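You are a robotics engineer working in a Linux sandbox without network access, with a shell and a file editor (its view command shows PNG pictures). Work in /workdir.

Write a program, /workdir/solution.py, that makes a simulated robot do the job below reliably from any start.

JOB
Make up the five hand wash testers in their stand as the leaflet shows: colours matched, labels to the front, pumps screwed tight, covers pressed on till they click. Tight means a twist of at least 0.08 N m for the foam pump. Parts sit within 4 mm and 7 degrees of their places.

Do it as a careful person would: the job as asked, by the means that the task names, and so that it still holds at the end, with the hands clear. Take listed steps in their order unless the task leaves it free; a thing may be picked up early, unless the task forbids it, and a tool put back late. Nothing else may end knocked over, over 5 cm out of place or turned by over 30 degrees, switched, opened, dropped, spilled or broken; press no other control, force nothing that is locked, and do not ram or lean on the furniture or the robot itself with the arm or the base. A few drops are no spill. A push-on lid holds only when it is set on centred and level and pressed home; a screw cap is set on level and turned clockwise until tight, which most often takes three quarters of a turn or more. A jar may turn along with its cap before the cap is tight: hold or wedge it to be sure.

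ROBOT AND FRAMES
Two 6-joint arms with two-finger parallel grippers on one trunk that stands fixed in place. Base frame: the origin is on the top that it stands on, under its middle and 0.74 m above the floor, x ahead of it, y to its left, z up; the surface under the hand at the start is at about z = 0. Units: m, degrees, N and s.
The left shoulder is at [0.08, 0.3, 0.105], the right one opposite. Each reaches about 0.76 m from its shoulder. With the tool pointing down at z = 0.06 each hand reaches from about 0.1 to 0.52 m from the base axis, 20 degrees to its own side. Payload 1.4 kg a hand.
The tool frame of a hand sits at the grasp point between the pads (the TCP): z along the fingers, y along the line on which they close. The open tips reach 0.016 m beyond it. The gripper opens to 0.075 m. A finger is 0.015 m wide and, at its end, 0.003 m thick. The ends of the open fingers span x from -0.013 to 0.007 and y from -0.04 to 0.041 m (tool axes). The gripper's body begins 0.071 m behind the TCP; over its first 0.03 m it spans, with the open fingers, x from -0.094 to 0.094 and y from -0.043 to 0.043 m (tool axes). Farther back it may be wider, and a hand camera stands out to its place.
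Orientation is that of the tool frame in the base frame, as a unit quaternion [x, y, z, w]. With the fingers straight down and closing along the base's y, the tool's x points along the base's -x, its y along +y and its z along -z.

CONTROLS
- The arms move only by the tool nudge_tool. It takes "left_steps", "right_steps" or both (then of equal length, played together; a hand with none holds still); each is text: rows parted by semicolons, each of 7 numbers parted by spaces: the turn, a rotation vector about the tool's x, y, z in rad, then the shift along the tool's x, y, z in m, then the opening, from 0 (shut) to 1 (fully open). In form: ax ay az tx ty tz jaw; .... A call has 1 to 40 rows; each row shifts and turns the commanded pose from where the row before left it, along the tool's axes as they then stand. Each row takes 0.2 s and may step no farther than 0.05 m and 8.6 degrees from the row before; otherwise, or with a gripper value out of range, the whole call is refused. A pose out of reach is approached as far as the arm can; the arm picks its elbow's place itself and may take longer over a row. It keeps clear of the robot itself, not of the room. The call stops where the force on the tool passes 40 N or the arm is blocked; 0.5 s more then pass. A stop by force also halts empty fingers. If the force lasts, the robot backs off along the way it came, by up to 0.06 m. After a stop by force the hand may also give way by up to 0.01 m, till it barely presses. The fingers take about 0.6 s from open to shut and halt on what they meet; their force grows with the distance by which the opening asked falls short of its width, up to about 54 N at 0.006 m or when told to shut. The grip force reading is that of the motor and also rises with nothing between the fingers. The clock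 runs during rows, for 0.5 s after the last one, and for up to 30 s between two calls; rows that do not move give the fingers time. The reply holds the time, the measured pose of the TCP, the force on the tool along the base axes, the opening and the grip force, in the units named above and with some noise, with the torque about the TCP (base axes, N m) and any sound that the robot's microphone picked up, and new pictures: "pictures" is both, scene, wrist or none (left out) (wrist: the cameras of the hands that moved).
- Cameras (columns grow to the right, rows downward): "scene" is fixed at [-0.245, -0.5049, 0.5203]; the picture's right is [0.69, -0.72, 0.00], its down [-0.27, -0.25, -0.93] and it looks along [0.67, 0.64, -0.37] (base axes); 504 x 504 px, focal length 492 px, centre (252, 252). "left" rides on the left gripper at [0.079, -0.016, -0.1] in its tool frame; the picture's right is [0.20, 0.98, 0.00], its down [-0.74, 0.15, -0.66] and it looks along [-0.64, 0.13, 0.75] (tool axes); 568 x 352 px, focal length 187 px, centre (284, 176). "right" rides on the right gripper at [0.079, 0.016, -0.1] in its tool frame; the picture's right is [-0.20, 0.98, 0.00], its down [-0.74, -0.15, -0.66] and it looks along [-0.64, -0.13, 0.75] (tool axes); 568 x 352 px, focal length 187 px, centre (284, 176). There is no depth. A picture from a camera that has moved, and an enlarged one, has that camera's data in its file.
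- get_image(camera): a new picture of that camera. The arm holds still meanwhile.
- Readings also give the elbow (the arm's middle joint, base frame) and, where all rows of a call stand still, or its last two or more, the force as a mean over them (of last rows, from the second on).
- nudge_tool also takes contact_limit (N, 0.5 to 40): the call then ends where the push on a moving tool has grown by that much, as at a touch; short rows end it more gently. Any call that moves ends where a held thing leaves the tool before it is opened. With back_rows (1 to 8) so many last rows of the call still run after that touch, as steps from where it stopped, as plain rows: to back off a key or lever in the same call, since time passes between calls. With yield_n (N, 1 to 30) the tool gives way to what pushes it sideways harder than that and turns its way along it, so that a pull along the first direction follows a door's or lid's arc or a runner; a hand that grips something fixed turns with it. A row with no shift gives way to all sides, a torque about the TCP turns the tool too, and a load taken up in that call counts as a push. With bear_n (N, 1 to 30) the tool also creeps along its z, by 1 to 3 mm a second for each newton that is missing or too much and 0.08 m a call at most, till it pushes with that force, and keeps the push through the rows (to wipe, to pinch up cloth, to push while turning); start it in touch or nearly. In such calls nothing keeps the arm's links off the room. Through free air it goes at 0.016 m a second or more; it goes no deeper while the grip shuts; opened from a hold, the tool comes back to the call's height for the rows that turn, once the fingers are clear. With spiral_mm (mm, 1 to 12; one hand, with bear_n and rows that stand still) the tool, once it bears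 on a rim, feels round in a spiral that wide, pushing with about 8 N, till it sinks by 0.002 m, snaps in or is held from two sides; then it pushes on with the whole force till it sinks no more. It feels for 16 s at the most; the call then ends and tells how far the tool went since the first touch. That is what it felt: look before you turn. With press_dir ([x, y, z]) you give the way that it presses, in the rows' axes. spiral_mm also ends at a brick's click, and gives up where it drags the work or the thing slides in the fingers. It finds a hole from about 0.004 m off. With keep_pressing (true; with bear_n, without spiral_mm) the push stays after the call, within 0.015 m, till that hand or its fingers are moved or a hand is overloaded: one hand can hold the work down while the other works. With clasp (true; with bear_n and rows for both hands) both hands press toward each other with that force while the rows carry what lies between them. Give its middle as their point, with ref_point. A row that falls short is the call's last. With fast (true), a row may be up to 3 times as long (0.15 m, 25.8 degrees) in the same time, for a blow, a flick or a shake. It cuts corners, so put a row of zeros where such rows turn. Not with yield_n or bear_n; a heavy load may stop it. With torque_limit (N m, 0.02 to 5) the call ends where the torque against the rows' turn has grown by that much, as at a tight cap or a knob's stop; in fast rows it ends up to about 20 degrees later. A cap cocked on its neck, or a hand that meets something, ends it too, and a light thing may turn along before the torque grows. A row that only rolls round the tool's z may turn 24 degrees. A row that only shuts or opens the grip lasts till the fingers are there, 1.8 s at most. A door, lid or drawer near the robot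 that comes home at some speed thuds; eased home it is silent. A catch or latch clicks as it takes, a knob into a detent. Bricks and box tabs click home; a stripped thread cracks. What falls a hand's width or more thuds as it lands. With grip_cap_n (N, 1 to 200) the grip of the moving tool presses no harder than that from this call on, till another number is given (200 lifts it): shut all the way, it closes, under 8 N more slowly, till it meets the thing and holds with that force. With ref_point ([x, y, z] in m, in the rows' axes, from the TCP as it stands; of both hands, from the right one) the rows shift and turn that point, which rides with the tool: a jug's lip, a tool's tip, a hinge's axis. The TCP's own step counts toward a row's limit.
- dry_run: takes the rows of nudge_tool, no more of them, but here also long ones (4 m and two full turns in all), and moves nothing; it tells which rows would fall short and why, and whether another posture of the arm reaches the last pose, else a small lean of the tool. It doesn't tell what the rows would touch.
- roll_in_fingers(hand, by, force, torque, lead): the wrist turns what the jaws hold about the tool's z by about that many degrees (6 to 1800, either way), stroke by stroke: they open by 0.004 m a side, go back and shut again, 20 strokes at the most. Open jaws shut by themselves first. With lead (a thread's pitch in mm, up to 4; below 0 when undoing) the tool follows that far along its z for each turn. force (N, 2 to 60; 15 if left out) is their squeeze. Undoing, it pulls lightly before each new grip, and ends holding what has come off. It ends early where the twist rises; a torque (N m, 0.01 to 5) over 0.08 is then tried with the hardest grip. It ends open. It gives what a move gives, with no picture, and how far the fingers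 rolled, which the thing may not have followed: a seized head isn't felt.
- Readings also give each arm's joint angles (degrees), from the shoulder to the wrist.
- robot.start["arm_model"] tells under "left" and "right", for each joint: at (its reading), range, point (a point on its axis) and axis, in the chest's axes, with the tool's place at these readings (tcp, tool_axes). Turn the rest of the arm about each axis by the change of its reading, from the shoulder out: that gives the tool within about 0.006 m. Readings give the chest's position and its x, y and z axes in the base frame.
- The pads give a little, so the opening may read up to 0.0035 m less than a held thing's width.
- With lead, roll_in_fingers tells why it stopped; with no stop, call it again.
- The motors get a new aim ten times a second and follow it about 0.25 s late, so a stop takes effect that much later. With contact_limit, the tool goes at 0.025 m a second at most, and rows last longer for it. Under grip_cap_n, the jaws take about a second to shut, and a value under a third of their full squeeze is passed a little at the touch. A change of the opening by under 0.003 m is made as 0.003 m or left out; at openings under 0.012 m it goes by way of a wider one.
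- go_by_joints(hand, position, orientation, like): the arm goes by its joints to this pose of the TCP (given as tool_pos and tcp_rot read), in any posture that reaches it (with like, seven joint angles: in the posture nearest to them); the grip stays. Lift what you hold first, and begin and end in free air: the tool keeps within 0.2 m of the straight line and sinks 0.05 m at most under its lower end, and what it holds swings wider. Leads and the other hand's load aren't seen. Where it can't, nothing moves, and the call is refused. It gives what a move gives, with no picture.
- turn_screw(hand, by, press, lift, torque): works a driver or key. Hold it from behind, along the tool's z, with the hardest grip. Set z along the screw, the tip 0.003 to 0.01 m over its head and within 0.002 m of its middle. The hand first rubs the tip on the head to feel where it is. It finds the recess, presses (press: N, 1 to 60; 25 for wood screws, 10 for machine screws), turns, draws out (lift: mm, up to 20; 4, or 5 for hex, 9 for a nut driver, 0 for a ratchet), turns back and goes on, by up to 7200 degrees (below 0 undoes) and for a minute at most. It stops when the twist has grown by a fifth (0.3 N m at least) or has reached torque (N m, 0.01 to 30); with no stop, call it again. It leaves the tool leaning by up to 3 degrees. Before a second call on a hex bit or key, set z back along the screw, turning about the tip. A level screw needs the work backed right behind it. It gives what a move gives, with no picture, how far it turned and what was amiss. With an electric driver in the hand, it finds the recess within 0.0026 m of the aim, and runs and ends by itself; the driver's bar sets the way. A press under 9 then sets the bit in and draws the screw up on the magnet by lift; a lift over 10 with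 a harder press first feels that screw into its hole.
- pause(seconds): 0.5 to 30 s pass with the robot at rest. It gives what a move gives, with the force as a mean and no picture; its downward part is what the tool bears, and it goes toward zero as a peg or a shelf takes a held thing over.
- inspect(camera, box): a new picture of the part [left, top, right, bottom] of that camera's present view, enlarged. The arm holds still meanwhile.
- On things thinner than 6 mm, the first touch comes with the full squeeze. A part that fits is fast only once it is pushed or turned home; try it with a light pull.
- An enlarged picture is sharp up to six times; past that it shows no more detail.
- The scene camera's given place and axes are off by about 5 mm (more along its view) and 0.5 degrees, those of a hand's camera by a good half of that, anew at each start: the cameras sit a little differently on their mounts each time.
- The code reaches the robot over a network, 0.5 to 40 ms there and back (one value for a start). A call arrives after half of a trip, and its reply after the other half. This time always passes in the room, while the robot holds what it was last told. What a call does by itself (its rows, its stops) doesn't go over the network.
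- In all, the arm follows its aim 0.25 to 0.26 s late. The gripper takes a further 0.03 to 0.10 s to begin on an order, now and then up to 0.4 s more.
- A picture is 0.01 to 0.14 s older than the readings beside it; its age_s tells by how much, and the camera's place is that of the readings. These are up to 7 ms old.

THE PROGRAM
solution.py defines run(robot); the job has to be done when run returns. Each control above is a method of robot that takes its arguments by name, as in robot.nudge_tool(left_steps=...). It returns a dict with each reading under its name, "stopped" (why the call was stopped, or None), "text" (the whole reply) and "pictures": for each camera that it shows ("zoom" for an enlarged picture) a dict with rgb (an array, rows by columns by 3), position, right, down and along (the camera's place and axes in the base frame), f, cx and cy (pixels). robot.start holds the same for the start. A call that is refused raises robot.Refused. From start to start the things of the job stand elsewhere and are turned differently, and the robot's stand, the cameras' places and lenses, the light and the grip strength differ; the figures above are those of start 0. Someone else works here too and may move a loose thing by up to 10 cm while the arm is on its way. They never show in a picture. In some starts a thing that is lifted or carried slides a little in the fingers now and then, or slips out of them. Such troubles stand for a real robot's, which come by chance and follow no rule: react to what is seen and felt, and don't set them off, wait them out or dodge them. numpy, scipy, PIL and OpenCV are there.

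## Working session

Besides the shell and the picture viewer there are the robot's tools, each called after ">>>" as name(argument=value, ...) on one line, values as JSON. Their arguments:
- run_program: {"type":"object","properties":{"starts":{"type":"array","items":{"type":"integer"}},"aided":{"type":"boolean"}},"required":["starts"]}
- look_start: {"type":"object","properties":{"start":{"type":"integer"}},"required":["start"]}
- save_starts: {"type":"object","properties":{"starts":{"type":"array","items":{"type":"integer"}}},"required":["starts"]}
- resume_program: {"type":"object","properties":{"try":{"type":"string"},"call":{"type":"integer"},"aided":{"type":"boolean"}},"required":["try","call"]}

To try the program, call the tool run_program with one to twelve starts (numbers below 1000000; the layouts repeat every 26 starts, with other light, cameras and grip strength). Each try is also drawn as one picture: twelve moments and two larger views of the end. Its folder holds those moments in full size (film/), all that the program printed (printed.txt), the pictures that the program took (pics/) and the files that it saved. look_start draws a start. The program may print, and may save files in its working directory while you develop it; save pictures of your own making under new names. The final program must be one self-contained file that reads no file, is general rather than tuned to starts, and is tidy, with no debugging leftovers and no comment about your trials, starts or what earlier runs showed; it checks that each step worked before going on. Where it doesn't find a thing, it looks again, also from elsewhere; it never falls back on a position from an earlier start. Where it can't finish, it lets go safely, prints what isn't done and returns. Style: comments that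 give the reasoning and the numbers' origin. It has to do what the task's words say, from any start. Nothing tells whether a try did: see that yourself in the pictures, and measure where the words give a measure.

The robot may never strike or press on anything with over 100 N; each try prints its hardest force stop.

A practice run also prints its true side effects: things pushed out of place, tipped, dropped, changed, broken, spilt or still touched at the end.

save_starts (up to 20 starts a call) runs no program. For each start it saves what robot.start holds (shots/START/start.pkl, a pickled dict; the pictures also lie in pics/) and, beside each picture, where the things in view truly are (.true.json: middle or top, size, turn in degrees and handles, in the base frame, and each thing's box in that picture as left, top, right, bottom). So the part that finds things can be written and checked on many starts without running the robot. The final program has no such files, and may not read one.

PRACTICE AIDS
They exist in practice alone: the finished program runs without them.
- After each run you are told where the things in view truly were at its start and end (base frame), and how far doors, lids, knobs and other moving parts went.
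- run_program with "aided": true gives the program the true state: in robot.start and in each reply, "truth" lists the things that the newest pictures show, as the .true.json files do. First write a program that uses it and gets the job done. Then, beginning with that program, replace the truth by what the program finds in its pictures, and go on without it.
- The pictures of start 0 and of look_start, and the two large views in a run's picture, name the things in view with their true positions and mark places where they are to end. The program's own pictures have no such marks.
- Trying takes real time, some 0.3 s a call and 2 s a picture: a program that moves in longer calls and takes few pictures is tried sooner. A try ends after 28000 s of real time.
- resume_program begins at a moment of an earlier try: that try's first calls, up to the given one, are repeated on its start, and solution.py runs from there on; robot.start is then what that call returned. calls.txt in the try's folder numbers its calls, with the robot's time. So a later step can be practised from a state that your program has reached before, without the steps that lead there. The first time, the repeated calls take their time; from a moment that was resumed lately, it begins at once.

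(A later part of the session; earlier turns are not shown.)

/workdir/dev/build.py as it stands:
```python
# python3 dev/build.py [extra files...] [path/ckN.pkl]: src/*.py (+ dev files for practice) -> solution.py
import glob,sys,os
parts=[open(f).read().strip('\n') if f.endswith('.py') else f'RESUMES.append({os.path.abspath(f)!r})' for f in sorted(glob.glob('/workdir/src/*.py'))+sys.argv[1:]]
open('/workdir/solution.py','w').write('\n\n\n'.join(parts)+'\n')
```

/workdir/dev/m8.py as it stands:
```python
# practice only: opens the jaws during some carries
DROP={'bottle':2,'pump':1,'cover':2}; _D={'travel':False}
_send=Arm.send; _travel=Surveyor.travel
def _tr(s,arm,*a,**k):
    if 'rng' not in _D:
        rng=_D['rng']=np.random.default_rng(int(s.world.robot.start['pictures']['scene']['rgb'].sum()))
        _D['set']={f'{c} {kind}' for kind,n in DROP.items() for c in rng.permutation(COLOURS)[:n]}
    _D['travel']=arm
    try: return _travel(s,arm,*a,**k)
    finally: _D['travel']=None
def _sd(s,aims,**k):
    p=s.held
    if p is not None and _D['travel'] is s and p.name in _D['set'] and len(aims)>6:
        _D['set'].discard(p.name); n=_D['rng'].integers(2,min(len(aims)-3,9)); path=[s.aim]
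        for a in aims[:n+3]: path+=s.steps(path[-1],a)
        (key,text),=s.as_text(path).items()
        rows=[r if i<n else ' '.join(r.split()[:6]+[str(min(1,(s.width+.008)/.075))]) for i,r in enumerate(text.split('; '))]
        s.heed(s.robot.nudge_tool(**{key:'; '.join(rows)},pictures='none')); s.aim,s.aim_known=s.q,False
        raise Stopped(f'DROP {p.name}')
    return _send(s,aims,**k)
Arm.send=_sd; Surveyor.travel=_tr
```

View /workdir/dev/m.png

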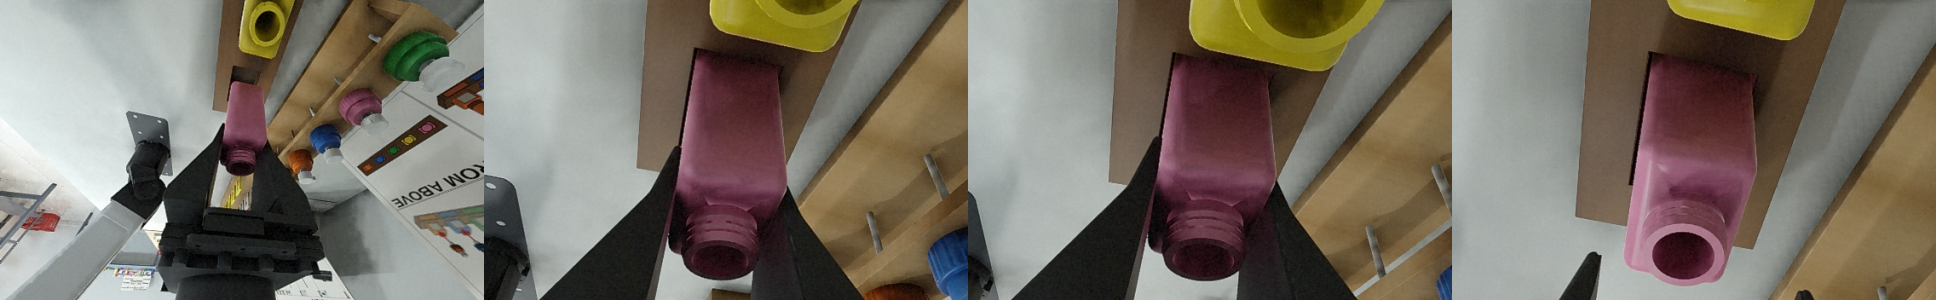

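```bash
cd /workdir && grep -n "blue bottle" runs/050_start2025/trace.txt | tail -6 | sed -E 's/ +/ /g' | cut -c1-200; tail -4 runs/050_start2025/trace.txt | cut -c1-250; sed -n 1,60p dev/full.py
```

```text
21: 133s c90 FLIP blue bottle -1.0 true-est [-0.4, -1.0, 0.0] z0.023 yaw-52.0 tilt90
22: 133s c90 LOOKED ROUND from 87 ['blue bottle'] [] [('blue bottle', True, [80.6, 52.0, 22.9], 90, 'true-est [-0.4, -1.0, 0.0] z0.023 yaw-52.0 tilt90')]
23: 133s c90 TAKE blue bottle left cost 17.3 w 32 tilt 0 lean 90 facing 1.0 [80.6, 52.0, 22.9] true-est [-0.4, -1.0, 0.0] z0.023 yaw-52.0 tilt90
27: 169s c119 TAKE blue bottle left cost 11.7 w 22 tilt 20 lean 90 facing 4.6 [202.0, 357.4, 23.1] true-est [-0.2, -2.9, -0.1] z0.023 yaw-1.0 tilt90
219: 1291s c1089 TAKE blue bottle left cost 0.5 w 32 tilt 10 lean 0 facing 51.5 [142.1, -114.4, 0.7] true-est [-0.3, -2.5, 0.0] z0.044 yaw91.0 tilt0
226: 1332s c1134 measure blue bottle 1.1 lean 1 share 0.87 twist 0.01 true-est [0.3, -2.9, -0.5] z0.052 yaw93.0 tilt0
 1377s c1173   measure pink bottle 0.6 lean 1 share 0.86 twist 0.0 true-est [0.4, -3.3, 0.2] z0.052 yaw93.0 tilt0
 1382s c1175    shift left [207.2, 302.7, 303.5]
 1384s c1177    shift right [212.7, -300.5, 292.9]
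 1384s c1177 END []
import traceback
NM={'bottle':'tester bottle','pump':'foam pump','cover':'pump cover'}
def instrument(robot,trace):
    def note(*a): trace.append(f'{robot.t:5.0f}s c{robot.n()} '+' '.join(map(str,a)))
    def tr(part):
        T=[t for t in (robot.truth or []) if t['name']==NM[part.kind.name]]
        if not T: return ''
        c=place(part.frame,part.shape.middle); t=min(T,key=lambda t:size(np.array(t['centre'])-c)); return f"true-est {mm(t['centre']-c)} z{t['centre'][2]} yaw{t['yaw']} tilt{t['tilt']}"
    def wrap_(cls,name,before=None,after=None):
        f=getattr(cls,name)
        def g(s,*a,**k):
            if before: before(s,*a,**k)
            try: r=f(s,*a,**k)
            except Trouble as e:
                robot.why=str(e)
                if not hasattr(e,'told') and 'torque' not in str(e): e.told=1; note('!!',name,e)
                raise
            except Exception as e:
                if not hasattr(e,'told'): e.told=1; note('!!BUG',name,traceback.format_exc(limit=-3)); print('BUG')
                raise
            if after: after(s,r,*a,**k)
            return r
        setattr(cls,name,g)
    def tilt(T): return round(math.degrees(math.acos(min(1,-T[2,2]))))
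    wrap_(Job,'advance',before=lambda s,parts: robot.checkpoint(s))
    wrap_(Handler,'take',lambda s,p,c: note('TAKE',p.name,c.arm.side,f'cost {c.cost:.1f} w {c.width/MM:.0f} tilt {tilt(p.frame@c.grasp)} lean {lean_of(p.frame)/DEG:.0f} facing {p.facing:.1f}',mm(p.frame[:3,3]),tr(p)),
          lambda s,r,p,c: note('  held',mm(c.arm.width),'share',robot.share,mmdeg(gap(pose(PAD),p.state@c.grasp@pose(PAD))),tr(p)))
    wrap_(Planner,'destination',after=lambda s,r,arm,*c,**k: note('  to',f'home lean {lean_of(r[1])/DEG:.0f}' if r[0] else ('stopover',mm(r[1][:3,3]),round(lean_of(r[1])/DEG)),'tilt',tilt(r[1]@inverse(arm.held.state))))
    wrap_(Planner,'drag',after=lambda s,r,p: note('DRAG',p.name,r[0].side,'at',mm(r[1][0][:3,3]),'by',mm(r[1][-1][:3,3]-r[1][0][:3,3]),'tilt',tilt(r[1][0]),tr(p)))
    def gate0(s,arm,*a): robot.mark=robot.n()
    wrap_(Handler,'pass_gate',gate0,lambda s,r,arm,spin,h,*tol: note('  gate',mm(h),'OK' if r else 'CAUGHT','n',(robot.n()-robot.mark)//4,mmdeg(gap(arm.held.goal@spin@pose(UP*h),arm.held.frame)),tr(arm.held)))
    wrap_(Handler,'measure',after=lambda s,r,arm,p,g: note('  measure',p.name,r if r is None else mm(r),'lean',round(lean_of(p.frame)/DEG),'share',round(share_met(robot.sup[p]),2),'twist',getattr(robot,'twist',None),tr(p)))
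    wrap_(Job,'stroke',after=lambda s,r,arm,*a: robot.why and note('    stop:',robot.why[:110]),before=lambda s,*a: setattr(robot,'why',''))
    wrap_(Job,'screw',lambda s,p: note('SCREW',p.name),lambda s,r,p: note('  fast',p.fast))
    wrap_(Job,'press',lambda s,p: note('PRESS',p.name),lambda s,r,p: note('  fast',p.fast,'force',robot.peak))
    def lr0(s): robot.lr=(robot.n(),[p.name for p in s.world.things if not p.found],[(p.colour,round(p.facing,1)) for p in s.world.bottles if p.facing<1.5],[p for p in s.world.parts if not p.found])
    wrap_(Surveyor,'look_round',lr0,lambda s,r: robot.n()>robot.lr[0] and note('LOOKED ROUND from',*robot.lr[:3],[(p.name,p.found,mm(p.frame[:3,3]),round(lean_of(p.frame)/DEG),tr(p)) for p in robot.lr[3]]))
    robot.share=0
    def fit1(s,r,*p): robot.sup=r
    wrap_(World,'fit',after=fit1)
    def ex0(s,arm,p): robot.st=p.state
    def ex1(s,r,arm,p):
        robot.share=round(float(r),2); g=gap(robot.st@pose(p.kind.grip),p.state@pose(p.kind.grip))
        if p is arm.held and (size(g[:3])>2.5*MM or size(g[3:])>4*DEG or r<.35): note('    slid',mmdeg(g),'share',robot.share,tr(p))
    wrap_(Surveyor,'examine',ex0,ex1)
    wrap_(World,'relocate',after=lambda s,r,t,share,*a: note('  RELOCATE',t.name,round(share,2),r))
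    wrap_(Surveyor,'seen_on_base',after=lambda s,r,arm,p,*a: r or note('  NOT ON BASE',p.name,tr(p)))
    wrap_(Surveyor,'shift',after=lambda s,r,arm,c: r and note('   shift',arm.side,mm(arm.frame[:3,3])))
    wrap_(Job,'first_survey',after=lambda s,r: note('SURVEY',[t.name for t in s.world.things if not t.found],'wall',mm(s.planner.fixed[-1].shape.low[1]),'cpu %.0f'%time.process_time()))
    wrap_(Job,'finish',after=lambda s,r: note('END',[p.name for p in s.world.parts if not s.done(p)]))
    wrap_(Job,'work',after=None); wrap_(Job,'recover'); wrap_(Job,'work_through')
    seen=[]
    def shot(s,r,*a):
        hands=[arm.frame[:3,3] for arm in s.arms]
        for t in robot.truth or []:
            c=np.array(t['centre']); old=[x for x in seen if x[0]==t['name']]
            if min([size(x[1]-c) for x in old]+[1])>.004:
                seen.append((t['name'],c))
                if t['name'] in list(NM.values())+['tester stand','pump holder'] and (t['name']!='foam pump' or abs(c[2]-.081)>.003) and old and robot.n()>22 and min(size(h-c) for h in hands)>.075 and not (RESUME and len(robot.calls)<12): note('  TRUE NEW',t['name'],mm(c),t['yaw'],t.get('tilt'))
    wrap_(World,'shoot',after=shot)
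```

```bash
cd /workdir && python3 dev/build.py && wc solution.py && sed -n 1,430p solution.py
```

```text
  2520  16655 130796 solution.py
"""Makes up five hand wash testers: bottle into its pocket, pump screwed tight, cover pressed on.

The arms read some degrees off, so all is steered by sight: the outlines of known shapes are fitted to
each picture, and one filter corrects joints, cameras and things together. Each step is planned from what
was last seen and is then checked: a bottle by its height and label, a pump by its height and twist, a
cover by its click. Lengths are in m and angles in radians unless a name or a comment says otherwise.
"""

import copy
import itertools
import math
from collections import namedtuple
from operator import itemgetter

import cv2
import numpy as np
from scipy.linalg import block_diag
from scipy.spatial import ConvexHull
from scipy.spatial.distance import cdist

MM = 0.001
DEG = math.pi / 180
UP = np.array([0.0, 0.0, 1.0])
FIRST = itemgetter(0)


class Trouble(Exception):
    """A step did not work out; the text says what was seen or felt."""


# ---------------------------------------------------------------- poses

def rot(vector):
    return cv2.Rodrigues(np.asarray(vector, float))[0]


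def rotvec(R):
    """The rotation vector of R; the sine form keeps very small turns exact."""
    v = np.array([R[2, 1] - R[1, 2], R[0, 2] - R[2, 0], R[1, 0] - R[0, 1]]) / 2
    s, c = np.linalg.norm(v), (np.trace(R) - 1) / 2
    if c < -0.9:
        return cv2.Rodrigues(np.ascontiguousarray(R))[0].ravel()
    return v * (math.atan2(s, c) / s) if s > 1e-9 else v


def from_quaternion(xyzw):
    sine = size(xyzw[:3])
    return rot(np.multiply(xyzw[:3], 2 * math.atan2(sine, xyzw[3]) / max(sine, 1e-9)))


def to_quaternion(R):
    vector = rotvec(R)
    return np.r_[vector * np.sinc(size(vector) / (2 * math.pi)) / 2, math.cos(size(vector) / 2)]


def pose(p=(0, 0, 0), R=None):
    T = np.eye(4)
    T[:3, 3] = p
    if R is not None:
        T[:3, :3] = R
    return T


def standing(x, y, z=0.0, yaw=0.0):
    return pose((x, y, z), rot(UP * yaw))


def inverse(T):
    return pose(-T[:3, :3].T @ T[:3, 3], T[:3, :3].T)


def place(T, points):
    return np.asarray(points) @ T[:3, :3].T + T[:3, 3]


def carried(frames, balls):
    """Balls (x, y, z, radius) given in each of an array of frames, in the base frame."""
    centres = balls[..., :3] @ frames[:, :3, :3].transpose(0, 2, 1) + frames[:, None, :3, 3]
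    return np.concatenate([centres, np.broadcast_to(balls[..., 3:], centres.shape[:2] + (1,))], 2)


def shifted(T, by):
    """A pose, or an array of poses, moved along the base axes."""
    result = np.array(T)
    result[..., :3, 3] += by
    return result


def backed(T, by):
    """A tool pose, or an array of them, drawn back along its fingers."""
    return T @ pose((0, 0, -by))


def twisted(T, twist):
    """T after a shift (first three) and a turn (last three) along its own axes."""
    return T @ pose(twist[:3], rot(twist[3:]))


def gap(A, B):
    """Shift and turn, along the base axes, that lead from A to B."""
    return np.r_[B[:3, 3] - A[:3, 3], rotvec(B[:3, :3] @ A[:3, :3].T)]


def moved(T, step):
    """T after a shift and turn along the base axes: undoes gap()."""
    return pose(T[:3, 3] + step[:3], rot(step[3:]) @ T[:3, :3])


def own_axes(T):
    """Maps a small motion along T's own axes to (shift at the base origin, turn)."""
    R, M = T[:3, :3], np.zeros((6, 6))
    M[:3, :3] = M[3:, 3:] = R
    M[:3, 3:] = np.cross(T[:3, 3], R.T).T
    return M


def yaw_of(T):
    return math.atan2(T[1, 0], T[0, 0])


def lean_of(T):
    return math.acos(np.clip(T[2, 2], -1, 1))


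def wrap(angle):
    return (angle + math.pi) % (2 * math.pi) - math.pi


def unit(v):
    return v / np.linalg.norm(v)


def size(v):
    return float(np.linalg.norm(v))


# ---------------------------------------------------------------- shapes
# Sizes in mm, measured in enlarged pictures. Each thing's frame is at the middle of its foot.

def ring(z, half_x, half_y=None, corner=None, n=8):
    """Points round a rounded rectangle, or a circle if only a radius is given."""
    half_y = half_x if half_y is None else half_y
    corner = half_x if corner is None else corner
    a = (np.arange(4 * n) + 0.5) * math.pi / (2 * n)
    c, s = np.cos(a), np.sin(a)
    x = np.sign(c) * (half_x - corner) + corner * c
    y = np.sign(s) * (half_y - corner) + corner * s
    return np.c_[x, y, np.full(4 * n, z)] * MM


class Solid:
    """A convex piece. Its corners give its outline, its faces tell what it hides.

    `look` names what its edge is told by: "own" paint, "wood", "white", "dark", or None for no edge.
    """

    def __init__(self, look, corners, coarse=None, rounding=0.0):
        self.look, self.corners, self.rounding = look, corners, rounding
        self.coarse = corners if coarse is None else coarse
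        faces = ConvexHull(self.coarse).equations
        self.faces = faces[np.unique(np.round(faces, 4), axis=0, return_index=True)[1]]
        self.centre, self.half = (corners.max(0) + corners.min(0)) / 2, np.ptp(corners, axis=0) / 2

    def hides(self, eye, points, margin):
        """Which lines of sight meet the piece, grown by margin: before their points, and at all."""
        normals = self.faces[:, :3]
        at_eye = normals @ eye + self.faces[:, 3] - margin
        rate = (points - eye) @ normals.T
        cross = -at_eye / np.where(np.abs(rate) < 1e-12, 1e-12, rate)
        enter = np.where(rate < 0, cross, 0).max(1)
        leave = np.where(rate >= 0, cross, np.inf).min(1)
        return (enter < leave) & (enter < 1), enter < leave

    def exits(self, points, direction):
        """Where rays from points inside the piece leave it."""
        normals = self.faces[:, :3]
        runs = -(points @ normals.T + self.faces[:, 3]) / np.maximum(normals @ direction, 1e-6)
        return points + np.outer(runs.min(1), direction)

    def distance(self, points):
        """Signed distance from the upright, round-cornered box that encloses the piece."""
        x, y, z = (np.abs(points - self.centre) - self.half).T
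        x, y = x + self.rounding, y + self.rounding
        side = np.hypot(np.maximum(x, 0), np.maximum(y, 0)) + np.minimum(np.maximum(x, y), 0) - self.rounding
        return np.hypot(np.maximum(side, 0), np.maximum(z, 0)) + np.minimum(np.maximum(side, z), 0)


def turned(look, *rings, at=(0, 0, 0)):
    fine, coarse = (np.vstack([ring(*r, n=n) for r in rings]) + np.multiply(at, MM) for n in (8, 3))
    return Solid(look, fine, coarse, max(r[-1] for r in rings if r[1] == max(w[1] for w in rings)) * MM)


def block(look, x, y, z):
    return Solid(look, np.array([(a, b, c) for a in x for b in y for c in z]) * MM)


class Shape:
    """Convex pieces, and the rims of holes, which look darker inside."""

    def __init__(self, solids, rims=()):
        self.solids, self.rims = solids, rims
        self.corners = np.vstack([s.coarse for s in solids])
        self.low, self.high = self.corners.min(0), self.corners.max(0)
        self.outposts = np.pad(self.corners, ((0, 0), (0, 1)))    # the corners as balls without size
        self.middle = (self.low + self.high) / 2
        self.painted = [s for s in solids if s.look in ("own", "wood")]
        self.radius = np.linalg.norm(self.corners - self.middle, axis=1).max()

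    def distance(self, points):
        return np.min([solid.distance(points) for solid in self.solids], 0)


# The leaflet's order of the pockets, from the left for someone who faces the tags. The tags are on
# the stand's -y face, and a bottle's label is on its own -y face.
COLOURS = ("pink", "yellow", "green", "blue", "orange")
POCKET_PITCH, STAND_TOP = 76 * MM, 34 * MM
POCKET_X = dict(zip(COLOURS, np.arange(-2, 3) * POCKET_PITCH))
POCKET = np.array([(1, 1, 0), (-1, 1, 0), (-1, -1, 0), (1, -1, 0)]) * (23.8, 16.8, 0) * MM
STAND = Shape([block("wood", (-195, 195), (-34.8, 34.8), (0, 34))],
              [POCKET + (x, 0, STAND_TOP) for x in POCKET_X.values()])
RACK = Shape([block("wood", (-125, 125), (-40, 40), (0, 6)), block("wood", (-125, 125), (-22, 22), (6, 72))])
RACK_PITCH = 50 * MM
# The leaflet is an A3 board that leans back by 30 degrees, with its legs behind it. Its place is found to 5 mm.
LEAFLET = Shape([block(None, (-5, 150), (-210, 210), (0, 297))])
LEANING = pose(UP * 3 * MM, rot((0, 30 * DEG, 0)))
BOTTLE = Shape([turned("own", (0, 20.7, 13.6, 2.6), (2, 22.8, 15.7, 3.6), (70.5, 22.8, 15.7, 3.6),
                       (72.7, 20.8, 13.7, 2.6), (74, 11.5)),
                turned("own", (72, 11.5), (85.5, 11.5), (86.5, 10.8))], [ring(86.5, 8.4)])
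# From the tip up: tube, chamber, collar, the tier that takes the cover, stem and head.
PUMP = Shape([turned("white", (0, 2), (42, 2)), turned("white", (40, 2), (46, 6), (57.5, 6)),
              turned("own", (57.5, 16.2), (58.5, 16.7), (72.3, 16.7), (73.3, 16)),
              turned("own", (72.3, 13.3), (80.6, 13.3), (82.1, 12.1)),
              turned(None, (82.1, 5), (90.6, 5)), turned("white", (90.6, 9), (100.6, 9), (101.6, 8))])
COVER = Shape([turned("own", (0, 15.5), (33.5, 15.5), (34.2, 14.8))])
COVER_TOP = UP * COVER.high[2]

# The hand, in the tool frame. A finger's pad lies in y = 0: rows of z, its back edge's x, its thickness.
FINGER = np.array([(14.5, -6.1, 1.75), (-14, -27.5, 7.1), (-37, -43.3, 16.9), (-57, -90, 23), (-74, -90, 25)])
FINGER_FRONT = 7.0
HAND = Shape([block(None, (-95, 7), (-48, 48), (-110, -70)), turned(None, (-175, 30), (-94, 30), at=(-44, 0, 0))])
LENS = Shape([block(None, (-16, 16), (-16, 16), (-30, 2))])
FULL_OPENING, SPARE_OPENING = 75 * MM, 15 * MM


def finger_shape(side):
    cuts = [[(x, side * y, z) for x, y in ((FINGER_FRONT, 0), (FINGER_FRONT, thick), (back, 0), (back, 1.75))]
            for z, back, thick in FINGER]
    looks = ("dark", "dark", None, None)
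    return Shape([Solid(look, np.array(a + b) * MM) for look, a, b in zip(looks, cuts, cuts[1:])])


def shut_hand():
    """Balls that fill the shut hand: x, y, z, radius, and the side to which each goes as the hand opens.

    The last one is the camera's, counted from its lens.
    """
    balls = []
    for z, count in ((13.5, 2), (7, 3), (0, 3), (-8, 3), (-17, 4), (-28, 4), (-42, 4), (-60, 5)):
        back, thick = (np.interp(-z, -FINGER[:, 0], column) for column in FINGER[:, 1:].T)
        radius = max(thick / 2, 2.0)
        balls += [(x, side * thick / 2, z, radius, side) for side in (1, -1)
                  for x in np.linspace(back + radius, FINGER_FRONT - radius, count)]
    balls += [(x, y, -86, 17, 0) for x in (-82, -56, -30, -6) for y in (-32, 0, 32)]
    balls += [(-44, 0, -120, 34, 0), (-44, 0, -160, 38, 0)]
    balls += [(20, 0, -120, 14, 0), (55, 0, -118, 18, 0), (9, 0, -12, 23, 0)]
    return np.array(balls) * (MM, MM, MM, MM, 1)


def hand_balls(openings):
    """The hand's balls (x, y, z, radius) for each of the openings."""
    balls = np.tile(SHUT_HAND[:, :4], (len(openings), 1, 1))
    balls[..., 1] += np.outer(openings, SHUT_HAND[:, 4]) / 2
    return balls


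SHUT_HAND = shut_hand()
DOWN = np.diag([-1.0, 1.0, -1.0])
PAD = np.array([0.0, 0.0, 8 * MM])    # the spot between the pads that goes onto a thing's axis
# The hand's tilts on a part, in degrees. They are finer where a part that was taken lying can just be stood up.
TILTS = [*range(-170, 181, 10), -65, -55, -45, 45, 55, 65]
TIP_CORNERS = np.array([(-5.0, 0.0, 16.0), (7.0, 0.0, 16.0)]) * MM    # of the shut fingers' end


def tool_pose(p, heading, tilt):
    """A pose whose fingers point down, tilted about the closing line toward the heading."""
    return pose(p, rot(UP * heading) @ rot((0, -tilt, 0)) @ DOWN)


def touching(point, heading, tilt):
    """The pose in which the shut fingers rest on a point. A tilted hand touches with a known corner."""
    return tool_pose(point, heading, tilt) @ pose(-TIP_CORNERS[int(tilt > 0)])


def yaws(frame, step_deg, span_deg=360):
    """A frame turned about the upright through the base origin, in even steps."""
    return np.array([standing(0, 0, 0, a * DEG) @ frame for a in range(0, span_deg, step_deg)])


class Kind:
    """What bottles, pumps and covers each have in common (mm, degrees, N).

    holds: where the pads may close on it, the usual place first: height, heading, width, and a cost for a
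    poor hold. A round thing has one heading and may be spun to any. rests: the ways in which it stands
    or lies, the proper one first: the usual hold's height then, and the turn. seat: its final height over its
    base's foot. gates: the heights over the seat at which it is checked on the way in, each with the sideways
    error allowed there, which is small just above a tight fit, and with the height over which it must have
    been caught on a rim.
    """

    def __init__(self, name, shape, holds, squeeze, rests, seat, gates):
        self.name, self.shape, self.squeeze = name, shape, squeeze
        self.grip, self.seat, self.gates = UP * holds[0][0] * MM, seat * MM, np.multiply(gates, MM)
        self.rests = [pose(UP * height * MM, rot(np.multiply(turn, DEG))) @ pose(-self.grip) for height, *turn in rests]
        self.round = not any(hold[1] for hold in holds)
        self.spins = yaws(np.eye(4), 15 if self.round else 360)
        # A short thing can also stand on its head, and be taken by its ends where it has rolled against something.
        short = shape.high[2] < FULL_OPENING - SPARE_OPENING
        holds = [(tool_pose(UP * height * MM, heading * DEG, tilt * DEG), width, cost)
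                 for height, heading, width, cost in holds for tilt in TILTS if short or abs(tilt) <= 140]
        holds += [(tool_pose(shape.middle, 0, tilt * DEG) @ standing(0, 0, 0, 90 * DEG), shape.high[2] / MM, 3)
                  for tilt in (-90, 90) if short]
        grasps, width, cost = map(np.array, zip(*holds))
        grasps = backed(grasps, PAD[2])
        # On a thin place the fingers must not meet a thicker one.
        balls = carried(grasps, hand_balls((width + 4) * MM)[:, :-1])
        free = np.array([(shape.distance(each[:, :3]) > each[:, 3]).all() for each in balls])
        self.grasps, self.widths, self.costs = grasps[free], width[free] * MM, cost[free]


# The usual holds leave the fingertips clear of the stand, the rack's top and the pump's collar. A bottle in a
# tight corner is taken by its neck, which allows any heading, or near its foot if it has fallen over. A pump
# that lies too near something for a finger to pass its collar is taken by its head or its tube. It lies on the
# collar's upper edge and on its head, with the tube 16 degrees up.
BOTTLES = Kind("bottle", BOTTLE,
               holds=[(height, heading, 45.6 if heading % 180 else 31.7, cost)
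                      for height, cost in ((52, 0), (22, 3)) for heading in range(0, 360, 90)]
               + [(84.5, heading, 22, 3.5) for heading in range(0, 360, 30)],
               squeeze=20, rests=[(52, 0, 0, 0), (16, 90, 0, 0), (23, 0, 90, 0)],
               seat=8, gates=[(33, 1, 60), (14, 4, 22), (0, 4, 9)])
PUMPS = Kind("pump", PUMP, holds=[(69.5, 0, 33.4, 0), (96.5, 0, 19, 5), (15, 0, 4, 3), (28, 0, 4, 3)],
             squeeze=15, rests=[(83.5, 0, 0, 0), (16.8, 0, 106, 0)],
             seat=16.5, gates=[(77, 2.5, 100), (17, 1, 22), (10, 5, 15)])
THREAD = 6 * MM    # how far a pump sinks from where its thread takes, in about two turns
# A pump whose collar has caught on the neck's rim stands 11 mm high and leans by 9.5 degrees, about its chamber.
COCKED = yaws(pose(UP * 57 * MM, rot((0, 9.5 * DEG, 0))) @ pose(-UP * 46 * MM), 60)
# A pump has room to pass the neck's mouth, 70 mm over its tip when it is home, while it leans by 10 degrees.
ASLANT = yaws(pose(UP * 70 * MM, rot((0, 10 * DEG, 0))) @ pose(-UP * 70 * MM), 30)
COVERS = Kind("cover", COVER, holds=[(20, 0, 31, 0)],
              squeeze=8, rests=[(20, 0, 0, 0), (15.5, 0, 90, 0)],
              seat=74.4, gates=[(33, 1.3, 60), (13, 1, 19), (1, 4, 6)])


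# ---------------------------------------------------------------- pictures

# Hue (degrees) and saturation of each paint and of the wood, with the grey top made neutral.
PAINT = {"pink": (-30, 0, 0.27, 0.85), "yellow": (41, 55, 0.62, 1.2), "green": (105, 152, 0.38, 1.2),
         "blue": (207, 234, 0.52, 1.2), "orange": (3, 23.3, 0.5, 1.2), "wood": (22, 41, 0.30, 0.86)}


def hue_and_saturation(rgb):
    hsv = cv2.cvtColor(np.ascontiguousarray(rgb, np.float32), cv2.COLOR_RGB2HSV)
    # Gloss makes orange paler and a little redder. The slant in the hue keeps it apart from the wood.
    hue = (hsv[..., 0] + 60) % 360 - 60 + 7 * (0.9 - hsv[..., 1])
    # Grain makes near-black pixels look colourful, so their saturation is faded out.
    return hue, hsv[..., 1] * np.clip((hsv[..., 2] - 6) / 10, 0, 1)


def paint_share(hue, saturation, look):
    """0 to 1: how well each pixel matches a paint."""
    low, high, pale, deep = PAINT[look]
    by_hue = np.minimum(hue - low, high - hue) / 4 + 0.5
    by_saturation = np.minimum(saturation - pale, deep - saturation) / 0.1 + 0.5
    return np.clip(by_hue, 0, 1) * np.clip(by_saturation, 0, 1)


def grey_balance(rgb):
    """The colour cast, from the nearly grey pixels: top and walls fill most of a whole picture."""
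    pixels = rgb[::3, ::3].reshape(-1, 3).astype(np.float32)
    top = pixels.max(1)
    grey = pixels[(top > 45) & (top < 245) & (top - pixels.min(1) < 0.3 * top)]
    return np.median(grey / grey.mean(1, keepdims=True), 0)


class Picture:
    """A picture with its lens. `frame` is where its `camera` is now believed to have been, and `screens`
    are the robot's own parts and the surroundings, which may be in the way."""

    def __init__(self, data, balance):
        self.camera, self.f = None, data["f"]
        self.centre = np.array([data["cx"], data["cy"]]) - 0.5
        self.rgb = cv2.GaussianBlur(data["rgb"].astype(np.float32) / balance, (0, 0), 0.7)
        self.extent = np.array(self.rgb.shape[1::-1])
        axes = rot(rotvec(np.array([data["right"], data["down"], data["along"]], float).T))
        self.frame = pose(data["position"], axes)
        self.unsure, self.shares, self.screens = 0.0, {}, []

    def follow_camera(self, n):
        """Takes the camera's newest place, unless it has moved on; tells how the filter moves the picture."""
        if self.unsure:
            return np.zeros((6, n))
        self.frame = self.camera.frame
        return self.camera.motion(n)

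    def still(self):
        """A copy that no longer follows or corrects its camera, and is trusted to a millimetre."""
        picture = copy.copy(self)
        picture.unsure = 1 * MM
        picture.screens = [Thing(screen.shape, screen.frame) for screen in self.screens]
        return picture

    def share(self, look):
        if not self.shares:
            hue, saturation = hue_and_saturation(self.rgb)
            self.shares.update({name: paint_share(hue, saturation, name) for name in PAINT})
        return self.shares[look]

    def project(self, points):
        """Pixels and depths of points given in the base frame."""
        local = (points - self.frame[:3, 3]) @ self.frame[:3, :3]
        depth = local[..., 2]
        return local[..., :2] / np.maximum(depth, 1e-3)[..., None] * self.f + self.centre, depth

    def shows(self, pixels, depth, border=0):
        return (depth > 0.015) & (pixels >= border).all(-1) & (pixels <= self.extent - 1 - border).all(-1)

    def sees(self, points, things=()):
        """Which of the points are in the picture, and behind neither a screen nor one of the things."""
        return self.shows(*self.project(points)) & ~hidden(self.frame[:3, 3], points, [*things, *self.screens])

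    def sample(self, pixels):
```

```bash
cd /workdir && sed -n 431,900p solution.py
```

```text
        pixels = pixels.astype(np.float32)
        return cv2.remap(self.rgb, pixels[..., 0], pixels[..., 1], cv2.INTER_LINEAR, borderMode=cv2.BORDER_REPLICATE)

    def brightness(self, points):
        """The logarithm of the brightness at some points in space; not a number where they are not in the picture."""
        pixels, depth = self.project(points)
        return np.where(self.shows(pixels, depth), np.log(self.sample(pixels).mean(2) + 6), np.nan)

    def find_edges(self, pixels, normals, look, reach):
        """How far along each outward normal the true edge lies (px), and how clear it is (0 to 1)."""
        band = 4
        steps = np.arange(-reach - band, reach + band + 1)
        lines = pixels[:, None] + steps[:, None] * normals[:, None]
        side = (normals[:, ::-1] * (1, -1))[:, None]
        profile = sum(self.sample(lines + k * side) for k in (-1, 0, 1)) / 3
        if look in PAINT:
            level = paint_share(*hue_and_saturation(profile), look)
        else:
            level = np.log(profile.mean(2) + 6) * (-1.6 if look == "dark" else 2.5)
        sums = np.cumsum(np.pad(level, ((0, 0), (1, 0))), 1)
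        at = np.arange(band, len(steps) - band)
        contrast = ((sums[:, at] - sums[:, at - band]) - (sums[:, at + band + 1] - sums[:, at + 1])) / band
        if look == "white":
            contrast = np.abs(contrast)
        # Of several edges the nearer one is likelier.
        nearness = 1 - 0.5 * (steps[at] / (reach + 1)) ** 2
        best = at[np.argmax(np.tanh(contrast) * nearness, 1)]
        rows = np.arange(len(pixels))
        clear = np.clip(contrast[rows, best - band], 0, 1)
        # A paint's share flips off-centre in a blurred edge; the steepest colour change does not.
        slope = np.zeros(level.shape)
        slope[:, 1:-1] = np.linalg.norm(profile[:, 2:] - profile[:, :-2], axis=2)
        near = best[:, None] + np.arange(-2, 3)
        peak = near[rows, np.argmax(slope[rows[:, None], near], 1)]
        a, b, c = (slope[rows, peak + k] for k in (-1, 0, 1))
        fraction = np.clip((a - c) / np.minimum(2 * (a - 2 * b + c), -1e-6), -0.5, 0.5)
        inside = self.shows(lines[rows, peak], np.ones(len(rows)), border=band)
        return steps[peak] + fraction, clear * inside


def along_loop(picture, loop, spacing):
    """Evenly spread points on a closed line in space, with their normals out of it in the picture."""
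    eye, axis = picture.frame[:3, 3], picture.frame[:3, 2]
    # Only what lies 20 mm or more before the camera counts.
    a, b = loop, np.roll(loop, -1, 0)
    da, db = (a - eye) @ axis, (b - eye) @ axis
    front = np.maximum(da, db) > 0.02
    cut = a + (b - a) * ((0.02 - da) / np.where(da == db, 1, db - da))[:, None]
    a, b = np.where(da[:, None] < 0.02, cut, a), np.where(db[:, None] < 0.02, cut, b)
    (pa, da), (pb, db) = picture.project(a), picture.project(b)
    length = np.linalg.norm(pb - pa, axis=1) * front
    ends = np.cumsum(length)
    marks = np.arange(spacing / 2, ends[-1], max(spacing, ends[-1] / 4000))
    k = np.searchsorted(ends, marks)
    share = 1 - (ends[k] - marks) / length[k]
    share = share * da[k] / (share * da[k] + (1 - share) * db[k])
    points = a[k] + share[:, None] * (b[k] - a[k])
    normals = ((pb - pa)[k] / length[k, None])[:, ::-1] * (1, -1)
    # Which way round the loop runs is judged in space, as part of it may lie behind the camera.
    if np.cross(loop - eye, np.roll(loop, -1, 0) - eye).sum(0) @ (loop.mean(0) - eye) < 0:
        normals = -normals
    return points, normals


def outline_loop(eye, corners):
    """The corners of a convex piece that make its outline as seen from eye, in order."""
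    rays = corners - eye
    rays /= np.linalg.norm(rays, axis=1, keepdims=True)
    axis = unit(rays.mean(0))
    u = unit(np.cross(axis, (0.6, 0.64, 0.48)))
    flat = np.c_[rays @ u, rays @ np.cross(axis, u)] / np.maximum(rays @ axis, 0.02)[:, None]
    return corners[cv2.convexHull(flat.astype(np.float32) * 1000, returnPoints=False).ravel()]


def outline(picture, thing, others, spacing=5):
    """Visible edge points of a thing: a list of (look, points, normals), one for each piece."""
    eye, T = picture.frame[:3, 3], thing.frame
    loops = [(s.look, s, outline_loop(eye, place(T, s.corners))) for s in thing.shape.solids if s.look]
    if (eye - T[:3, 3]) @ T[:3, 2] > thing.shape.high[2]:
        loops += [("dark", None, place(T, rim)) for rim in thing.shape.rims]
    found = []
    for look, solid, loop in loops:
        points, normals = along_loop(picture, loop, spacing)
        keep = picture.shows(*picture.project(points), border=3)
        points, normals = points[keep], normals[keep]
        if not len(points):
            continue
        look = thing.colour if look == "own" else look
        keep = np.ones(len(points), bool)
        if solid is not None:
            own_eye, own_points = place(inverse(T), eye), place(inverse(T), points)
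            for other in thing.shape.solids:
                if other is not solid:
                    before, in_line = other.hides(own_eye, own_points, 0.3 * MM)
                    keep &= ~(in_line if other.look == solid.look else before)
        keep &= ~hidden(eye, points, [o for o in others if o is not thing], look)
        if keep.any():
            found.append((look, points[keep], normals[keep]))
    return found


def hidden(eye, points, things, paint=None):
    """Which points lie behind one of the things, or nearly. A paint's edge is also lost before that paint."""
    result, blur = np.zeros(len(points), bool), 1.5 * MM
    rays = points - eye
    rays /= np.linalg.norm(rays, axis=1, keepdims=True)
    for thing in things:
        to_middle = place(thing.frame, thing.shape.middle) - eye
        near = to_middle @ to_middle - np.maximum(rays @ to_middle, 0) ** 2 < (thing.shape.radius + blur) ** 2
        if near.any():
            back = inverse(thing.frame)
            own_eye, own_points = place(back, eye), place(back, points[near])
            for solid in thing.shape.solids:
                before, in_line = solid.hides(own_eye, own_points, blur)
                result[near] |= in_line if solid.look == "own" and thing.colour == paint else before
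    return result


# ---------------------------------------------------------------- kinematics

REAL_JOINTS = [0, 1, 3, 4, 5, 6]    # the third of the seven readings is a dummy


def turns(axis, angles):
    """Rotation matrices about one axis for an array of angles."""
    K = np.cross(np.eye(3), axis)
    a = np.asarray(angles)[..., None, None]
    return np.eye(3) + np.sin(a) * K + (1 - np.cos(a)) * (K @ K)


def rotated(R, v):
    return (R @ np.asarray(v)[..., None])[..., 0]


def angle_about(axis, a, b):
    """The turn about axis that brings a in line with b."""
    return np.arctan2(np.cross(a, b) @ axis, (a * b).sum(-1) - (a @ axis) * (b @ axis))


class Chain:
    """One arm's geometry as the robot describes it. All methods take whole arrays of poses."""

    def __init__(self, model, chest):
        self.at = np.radians(model["at"])[REAL_JOINTS]
        self.low, self.high = np.radians(model["range"])[REAL_JOINTS].T
        self.points = np.array(model["point"])[REAL_JOINTS] + chest
        self.axes = np.array([unit(a) for a in np.array(model["axis"])[REAL_JOINTS]])
        self.home = pose(np.add(model["tcp"], chest), rot(rotvec(np.array(model["tool_axes"]).T)))
        # The last two axes cross in the plane of the arm, which allows a solution in closed form.
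        self.wrist = self.points[5] + self.axes[5] * ((self.points[4] - self.points[5]) @ self.axes[5])
        # A straight elbow and a wrist turned square to the arm lose a freedom: keep well short of both.
        straight = self.at[2] - angle_about(self.axes[1], *np.diff(self.points[1:4], axis=0))
        self.low[2] = straight + 15 * DEG
        self.low[4] += 12 * DEG
        self.high[4] -= 12 * DEG

    def links(self, q):
        """How each link has moved from where the model shows it."""
        T = np.zeros(q.shape + (4, 4))
        for i in range(6):
            R = turns(self.axes[i], q[..., i] - self.at[i])
            T[..., i, :3, :3], T[..., i, :3, 3], T[..., i, 3, 3] = R, self.points[i] - R @ self.points[i], 1
            if i:
                T[..., i, :, :] = T[..., i - 1, :, :] @ T[..., i, :, :]
        return T

    def forward(self, q):
        return self.links(q)[..., 5, :, :] @ self.home

    def screws(self, q, about=np.zeros(3)):
        """Shift of the point `about` and turn of the hand for a unit turn of each joint (6 by 6)."""
        T = self.links(q)
        axes = rotated(T[:, :3, :3], self.axes)
        points = rotated(T[:, :3, :3], self.points) + T[:, :3, 3]
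        return np.vstack([np.cross(axes, about - points).T, axes.T])

    def solve(self, T):
        """Joint angles, elbow up, for tool poses; not a number where a pose is too far off."""
        (p1, p2, p3, p4, _, _), (a1, a2, _, _, a5, a6) = self.points, self.axes
        D = T @ inverse(self.home)
        wrist = D[..., :3, :3] @ self.wrist + D[..., :3, 3]
        t1 = angle_about(a1, self.wrist - p1, wrist - p1)
        back = turns(a1, -t1)
        R = back @ D[..., :3, :3]
        side, across = a2 @ a6, a2 @ np.cross(a5, a6)
        t5 = (np.arcsin(np.clip((R @ a6) @ a2, -1, 1)) - math.asin(side)) * np.sign(across)
        R5 = turns(a5, t5)
        pitch = angle_about(a2, R5 @ a6, R @ a6)
        t6 = angle_about(a6, a2 @ R, a2 @ R5)
        reach = rotated(back, wrist - p1) + p1 - turns(a2, pitch) @ (self.wrist - p4) - p2
        upper, fore = p3 - p2, p4 - p3
        bend = ((reach ** 2).sum(-1) - upper @ upper - fore @ fore) / (2 * size(upper) * size(fore))
        t3 = np.arccos(np.where(np.abs(bend) < 1, bend, np.nan)) - angle_about(a2, upper, fore)
        t2 = angle_about(a2, upper + turns(a2, t3) @ fore, reach)
        return self.at + np.stack([t1, t2, t3, wrap(pitch - t2 - t3), t5, t6], -1)

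    def room(self, q):
        """How far the tightest joint is from its end; below 0 where there is no solution."""
        return np.nan_to_num(np.minimum(q - self.low, self.high - q).min(-1), nan=-1.0)


# ---------------------------------------------------------------- what is believed

class Thing:
    """Something with a place. It rides on its parent: a hand, the stand, a bottle or nothing.

    `askew` tells that it does not rest flat on the top, so that its height and lean are not known beforehand.
    `facing` sums up the signs that it is believed the right way round. `origin` is where it was last taken from.
    """

    def __init__(self, shape, state=None, parent=None, colour=None, name=None):
        self.shape, self.state, self.parent, self.colour, self.name = shape, state, parent, colour, name
        self.slot, self.found, self.askew, self.facing, self.origin = None, False, False, 0.0, state

    @property
    def frame(self):
        return self.state if self.parent is None else self.parent.frame @ self.state

    def adjust(self, state, step):
        self.state = twisted(state, step)

    def motion(self, n):
        """How it moves (shift at the base origin, turn) with each of the filter's n numbers."""
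        M = np.zeros((6, n)) if self.parent is None else self.parent.motion(n)
        if self.slot is not None:
            M[:, self.slot] = own_axes(self.frame)
        return M


class Part(Thing):
    """A bottle, pump or cover, which is to end at `seat` in the frame of `base`.

    `shunned` lists the arms and hand poses with which a step on it went wrong.
    """

    def __init__(self, kind, colour, base):
        super().__init__(kind.shape, np.eye(4), colour=colour, name=f"{colour} {kind.name}")
        self.kind, self.base = kind, base
        self.seat = pose((POCKET_X[colour] * (kind is BOTTLES), 0, kind.seat))
        self.fast = self.sought = self.in_the_way = False
        self.moves, self.fastenings, self.shunned = 0, 0, []

    @property
    def goal(self):
        return self.base.frame @ self.seat

    @property
    def placed(self):
        """Whether it is on its base; a bottle also has to be right down, with its label to the front."""
        seated = self.state[0, 0] > 0.9 and self.state[2, 3] < self.kind.seat + 4 * MM
        return self.found and self.parent is self.base and (seated or self.kind is not BOTTLES)

    @property
    def upright(self):
        return lean_of(self.frame) < 25 * DEG


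class Belief:
    """One Kalman filter over all that is known only roughly: cameras, joints and things.

    The readings are degrees off and the pockets leave under a millimetre, so every picture is used to
    correct the arm that took it as well as the things that it shows.
    """

    def __init__(self):
        self.P, self.members = np.zeros((0, 0)), []

    def admit(self, member, sigmas):
        member.slot = slice(len(self.P), len(self.P) + len(sigmas))
        self.P = block_diag(self.P, np.diag(np.square(sigmas)))
        self.members.append(member)
        return member

    def put(self, thing, frame, parent=None):
        """Starts a thing afresh at a place; doubt() then says how well that is known."""
        thing.parent, thing.state = parent, frame if parent is None else inverse(parent.frame) @ frame
        self.P[thing.slot, :] = self.P[:, thing.slot] = 0

    def attach(self, thing, parent):
        """Lets a thing ride on another parent from now on, and keeps all that is known of its place."""
        n, frame = len(self.P), thing.frame
        F = np.eye(n)
        F[thing.slot] = np.linalg.solve(own_axes(frame), thing.motion(n) - (parent.motion(n) if parent else 0))
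        self.P = F @ self.P @ F.T
        thing.parent, thing.state = parent, inverse(parent.frame) @ frame if parent else frame

    def doubt(self, thing, shift_mm, turn_deg, axes=None):
        """Adds doubt along and about the axes of the frame `axes`; by default upright ones at its middle."""
        T = thing.frame
        axes = pose(place(T, thing.shape.middle)) if axes is None else axes
        sigmas = np.r_[np.multiply(shift_mm, MM), np.multiply(turn_deg, DEG)]
        M = np.linalg.solve(own_axes(T), own_axes(axes)) * sigmas
        self.P[thing.slot, thing.slot] += M @ M.T

    def save(self):
        return self.P.copy(), [(m, m.state, getattr(m, "parent", None)) for m in self.members]

    def restore(self, saved):
        self.P = saved[0].copy()
        for member, state, parent in saved[1]:
            member.parent = parent
            member.adjust(state, np.zeros(member.slot.stop - member.slot.start))

    def fit(self, pictures, things, blockers, start=None):
        """Moves the belief until the things' outlines lie on the pictures' edges.

        `start` is a first guess at the correction. Returns for each thing how many outline points
        should show, and at how many of them an edge was found.
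        """
        n, before = len(self.P), [m.state for m in self.members]
        total, first_reach, dropped, P = np.zeros(n) if start is None else start, {}, set(), self.P
        for narrowing in (1, 0.45, 0.2, 0) if start is None else (0.45, 0.3, 0.2, 0):
            for member, state in zip(self.members, before):
                member.adjust(state, total[member.slot])
            groups = []
            for picture in pictures:
                lens = picture.follow_camera(n)
                for thing in things:
                    group = Edges(picture, thing, blockers, thing.motion(n) - lens)
                    if len(group.pull):
                        key = (picture, thing)
                        group.search(max(3, round(narrowing * first_reach.setdefault(key, group.spread(self.P)))))
                        group.used = key not in dropped
                        groups.append(group)
            step = np.zeros(n)
            for patience in (3, 1.5, 1, 1):
                A, b = np.zeros((n, n)), np.zeros(n)
                for group in groups:
                    if group.used:
                        weighted = group.pull.T * group.weights(step, patience)
                        A += group.motion.T @ (weighted @ group.pull) @ group.motion
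                        b += group.motion.T @ (weighted @ group.offset)
                P = np.linalg.solve(np.eye(n) + self.P @ A, self.P)
                step = P @ (b + A @ total) - total
            total = total + step
            # What still finds few edges is elsewhere or hidden, and must not pull at the rest.
            if narrowing < 0.3:
                met = {p: np.concatenate([[1]] + [g.matched(step) for g in groups if g.picture is p]).mean()
                       for p in pictures}
                dropped = {(g.picture, g.thing) for g in groups
                           if g.matched(step).mean() < 0.3 or met[g.picture] < 0.25}
        for member, state in zip(self.members, before):
            member.adjust(state, total[member.slot])
        self.P = (P + P.T) / 2
        for picture in pictures:
            picture.follow_camera(n)
        support = {thing: np.zeros(2) for thing in things}
        for group in groups:
            support[group.thing] += len(group.pull), group.matched(step).sum()
        return support


class Edges:
    """One thing's outline in one picture, and the edges found near it."""

    def __init__(self, picture, thing, blockers, motion):
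        self.picture, self.thing, self.motion = picture, thing, motion
        self.pieces = outline(picture, thing, blockers + picture.screens)
        points = np.vstack([np.zeros((0, 3))] + [piece[1] for piece in self.pieces])
        normals = np.vstack([np.zeros((0, 2))] + [piece[2] for piece in self.pieces])
        pixels, depth = picture.project(points)
        along = np.c_[normals * picture.f, -((pixels - picture.centre) * normals).sum(1)] / depth[:, None]
        along = along @ picture.frame[:3, :3].T
        self.pull = np.c_[along, np.cross(points, along)]
        # Edges are found to 0.35 px and the shapes are good to 0.2 mm.
        self.noise = np.hypot(0.35, (0.2 * MM + picture.unsure) * picture.f / depth)

    def spread(self, P):
        """How far from the outline (px) its edges may lie, by what is not yet known."""
        variance = ((self.pull @ (self.motion @ P @ self.motion.T)) * self.pull).sum(1)
        return min(2.5 * math.sqrt(np.percentile(variance + self.noise ** 2, 75)) + 2, 40)

    def search(self, reach):
        found = [self.picture.find_edges(self.picture.project(points)[0], normals, look, reach)
                 for look, points, normals in self.pieces]
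        self.reach = reach
        self.offset, clear = (np.concatenate(column) for column in zip(*found))
        self.clear = clear > 0.35

    def misfit(self, step):
        return np.abs(self.offset - self.pull @ (self.motion @ step))

    def weights(self, step, patience):
        scale = patience * np.maximum(1.5 * self.noise, self.reach / 6)
        # Neighbouring points err alike, so a whole outline counts as some 25 measurements.
        return self.clear / (1 + (self.misfit(step) / scale) ** 2) ** 2 / self.noise ** 2 * min(1, 25 / len(self.noise))

    def matched(self, step):
        return self.clear & (self.misfit(step) < 2.5 * self.noise)


# ---------------------------------------------------------------- an arm

# Measured on the arms, shoulder to wrist: the joints' springs (N m / rad), how far friction leaves each
# short of its aim, and the play between its motor, which is read, and its link.
STIFFNESS = np.array([80.0, 80.0, 80.0, 10.0, 10.0, 10.0])
DEADBAND = np.array([0.4, 0.68, 0.62, 0.66, 0.55, 0.5]) * DEG
PLAY = np.array([0.15, 0.05, 0.04, 0.04, 0.12, 0.09]) * DEG
# How far the readings are off for good, and how far that wanders with the posture.
OFFSET = np.array([0.8, 0.8, 0.8, 3.5, 3.5, 3.5]) * DEG
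SLACK = np.array([0.1, 0.1, 0.1, 0.18, 0.18, 0.18]) * DEG
ROW_SHIFT, ROW_TURN = 0.033, 7.2 * DEG    # a row may take 0.05 m and 8.6 degrees; the rest is for the lead


class Stopped(Trouble):
    """The robot ended a move early."""


def limb(link, a, b):
    """A rod from a to b, 45 mm in radius, that moves with one of the arm's links."""
    rod = Thing(Shape([turned(None, (-40, 45), (size(b - a) / MM + 40, 45))]))
    rod.link, rod.home = link, pose(a, rot(unit(np.cross(UP, b - a)) * math.acos(unit(b - a)[2])))
    return rod


class Arm:
    """One arm. The poses it is given and tells are true ones, as far as the filter knows them.

    Its state in the filter: six joint offsets, six slacks that fade as it moves, and a shift.
    """

    def __init__(self, robot, side, belief, lens_frame):
        self.robot, self.side, self.belief = robot, side, belief
        self.sign = 1 if side == "left" else -1
        self.chain = Chain(robot.start["arm_model"][side], np.array(robot.start["chest position"]))
        self.state, self.q, self.play = np.zeros(15), self.chain.at.copy(), np.zeros(6)
        self.opening, self.held, self.partner, self.sounds, self.free_at = FULL_OPENING, None, None, "", 0.0
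        belief.admit(self, np.r_[OFFSET, SLACK, [3 * MM] * 3])
        self.fingers = [Thing(finger_shape(s), parent=self) for s in (1, -1)]
        # The forearm's tube starts 60 mm above the elbow's axis, and a motor stands 40 mm out from the wrist.
        # Sideways, the elbow needs 90 mm.
        shoulder, elbow, wrist, hinge = self.chain.points[1:5]
        crest = elbow + 0.06 * unit(np.cross(np.cross(wrist - elbow, UP), wrist - elbow))
        motor = hinge + 0.04 * unit((hinge - wrist) @ self.chain.axes[4] * self.chain.axes[4])
        self.limbs = [limb(1, shoulder, elbow), limb(2, crest, wrist), limb(3, wrist, hinge)]
        forearm = [*np.linspace(crest, wrist, 5), elbow + (0, self.sign * 0.05, 0)]
        self.knuckles = [(1, (shoulder + 2 * elbow) / 3, 0.045), (2, elbow, 0.054), (3, hinge, 0.045),
                         (3, motor, 0.035), *((2, point, 0.04) for point in forearm)]
        self.read(robot.start)
        self.forget_aim()
        self.trail = [self.q]
        self.lens = belief.admit(Thing(LENS, inverse(self.frame) @ lens_frame, self), [2.5 * MM] * 3 + [0.3 * DEG] * 3)
        self.body = self.fingers + self.limbs + [self.lens, Thing(HAND, np.eye(4), self)]

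    # ---- where it is

    def adjust(self, state, step):
        self.state = state + step
        self.offsets = self.state[:6] + self.state[6:12]
        self.angles = self.q + self.offsets - PLAY * self.play
        # Whatever the offsets, the hand starts within millimetres of where it is read.
        at_start = self.chain.forward(self.chain.at + self.state[:6])[:3, 3]
        self.shift = self.state[12:] + self.chain.home[:3, 3] - at_start
        self.frame, self.rates = shifted(self.chain.forward(self.angles), self.shift), None

    def motion(self, n):
        if self.rates is None:
            screws = self.chain.screws(self.angles, -self.shift)
            at_start = self.chain.screws(self.chain.at + self.state[:6], self.chain.home[:3, 3])
            self.rates = np.hstack([screws - np.eye(6, 3) @ at_start[:3], screws, np.eye(6, 3)])
        M = np.zeros((6, n))
        M[:, self.slot] = self.rates
        return M

    def read(self, reply):
        self.reply = reply
        # The angles come rounded to 0.1 degrees; the pose, good to 0.1 mm, sharpens them.
        q = np.radians(self.reading("joint angles"))[REAL_JOINTS]
        told = pose(self.reading("tool_pos"), from_quaternion(self.reading("tcp_rot")))
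        weight = 1 / np.array([0.1 * MM] * 3 + [0.06 * DEG] * 3)
```

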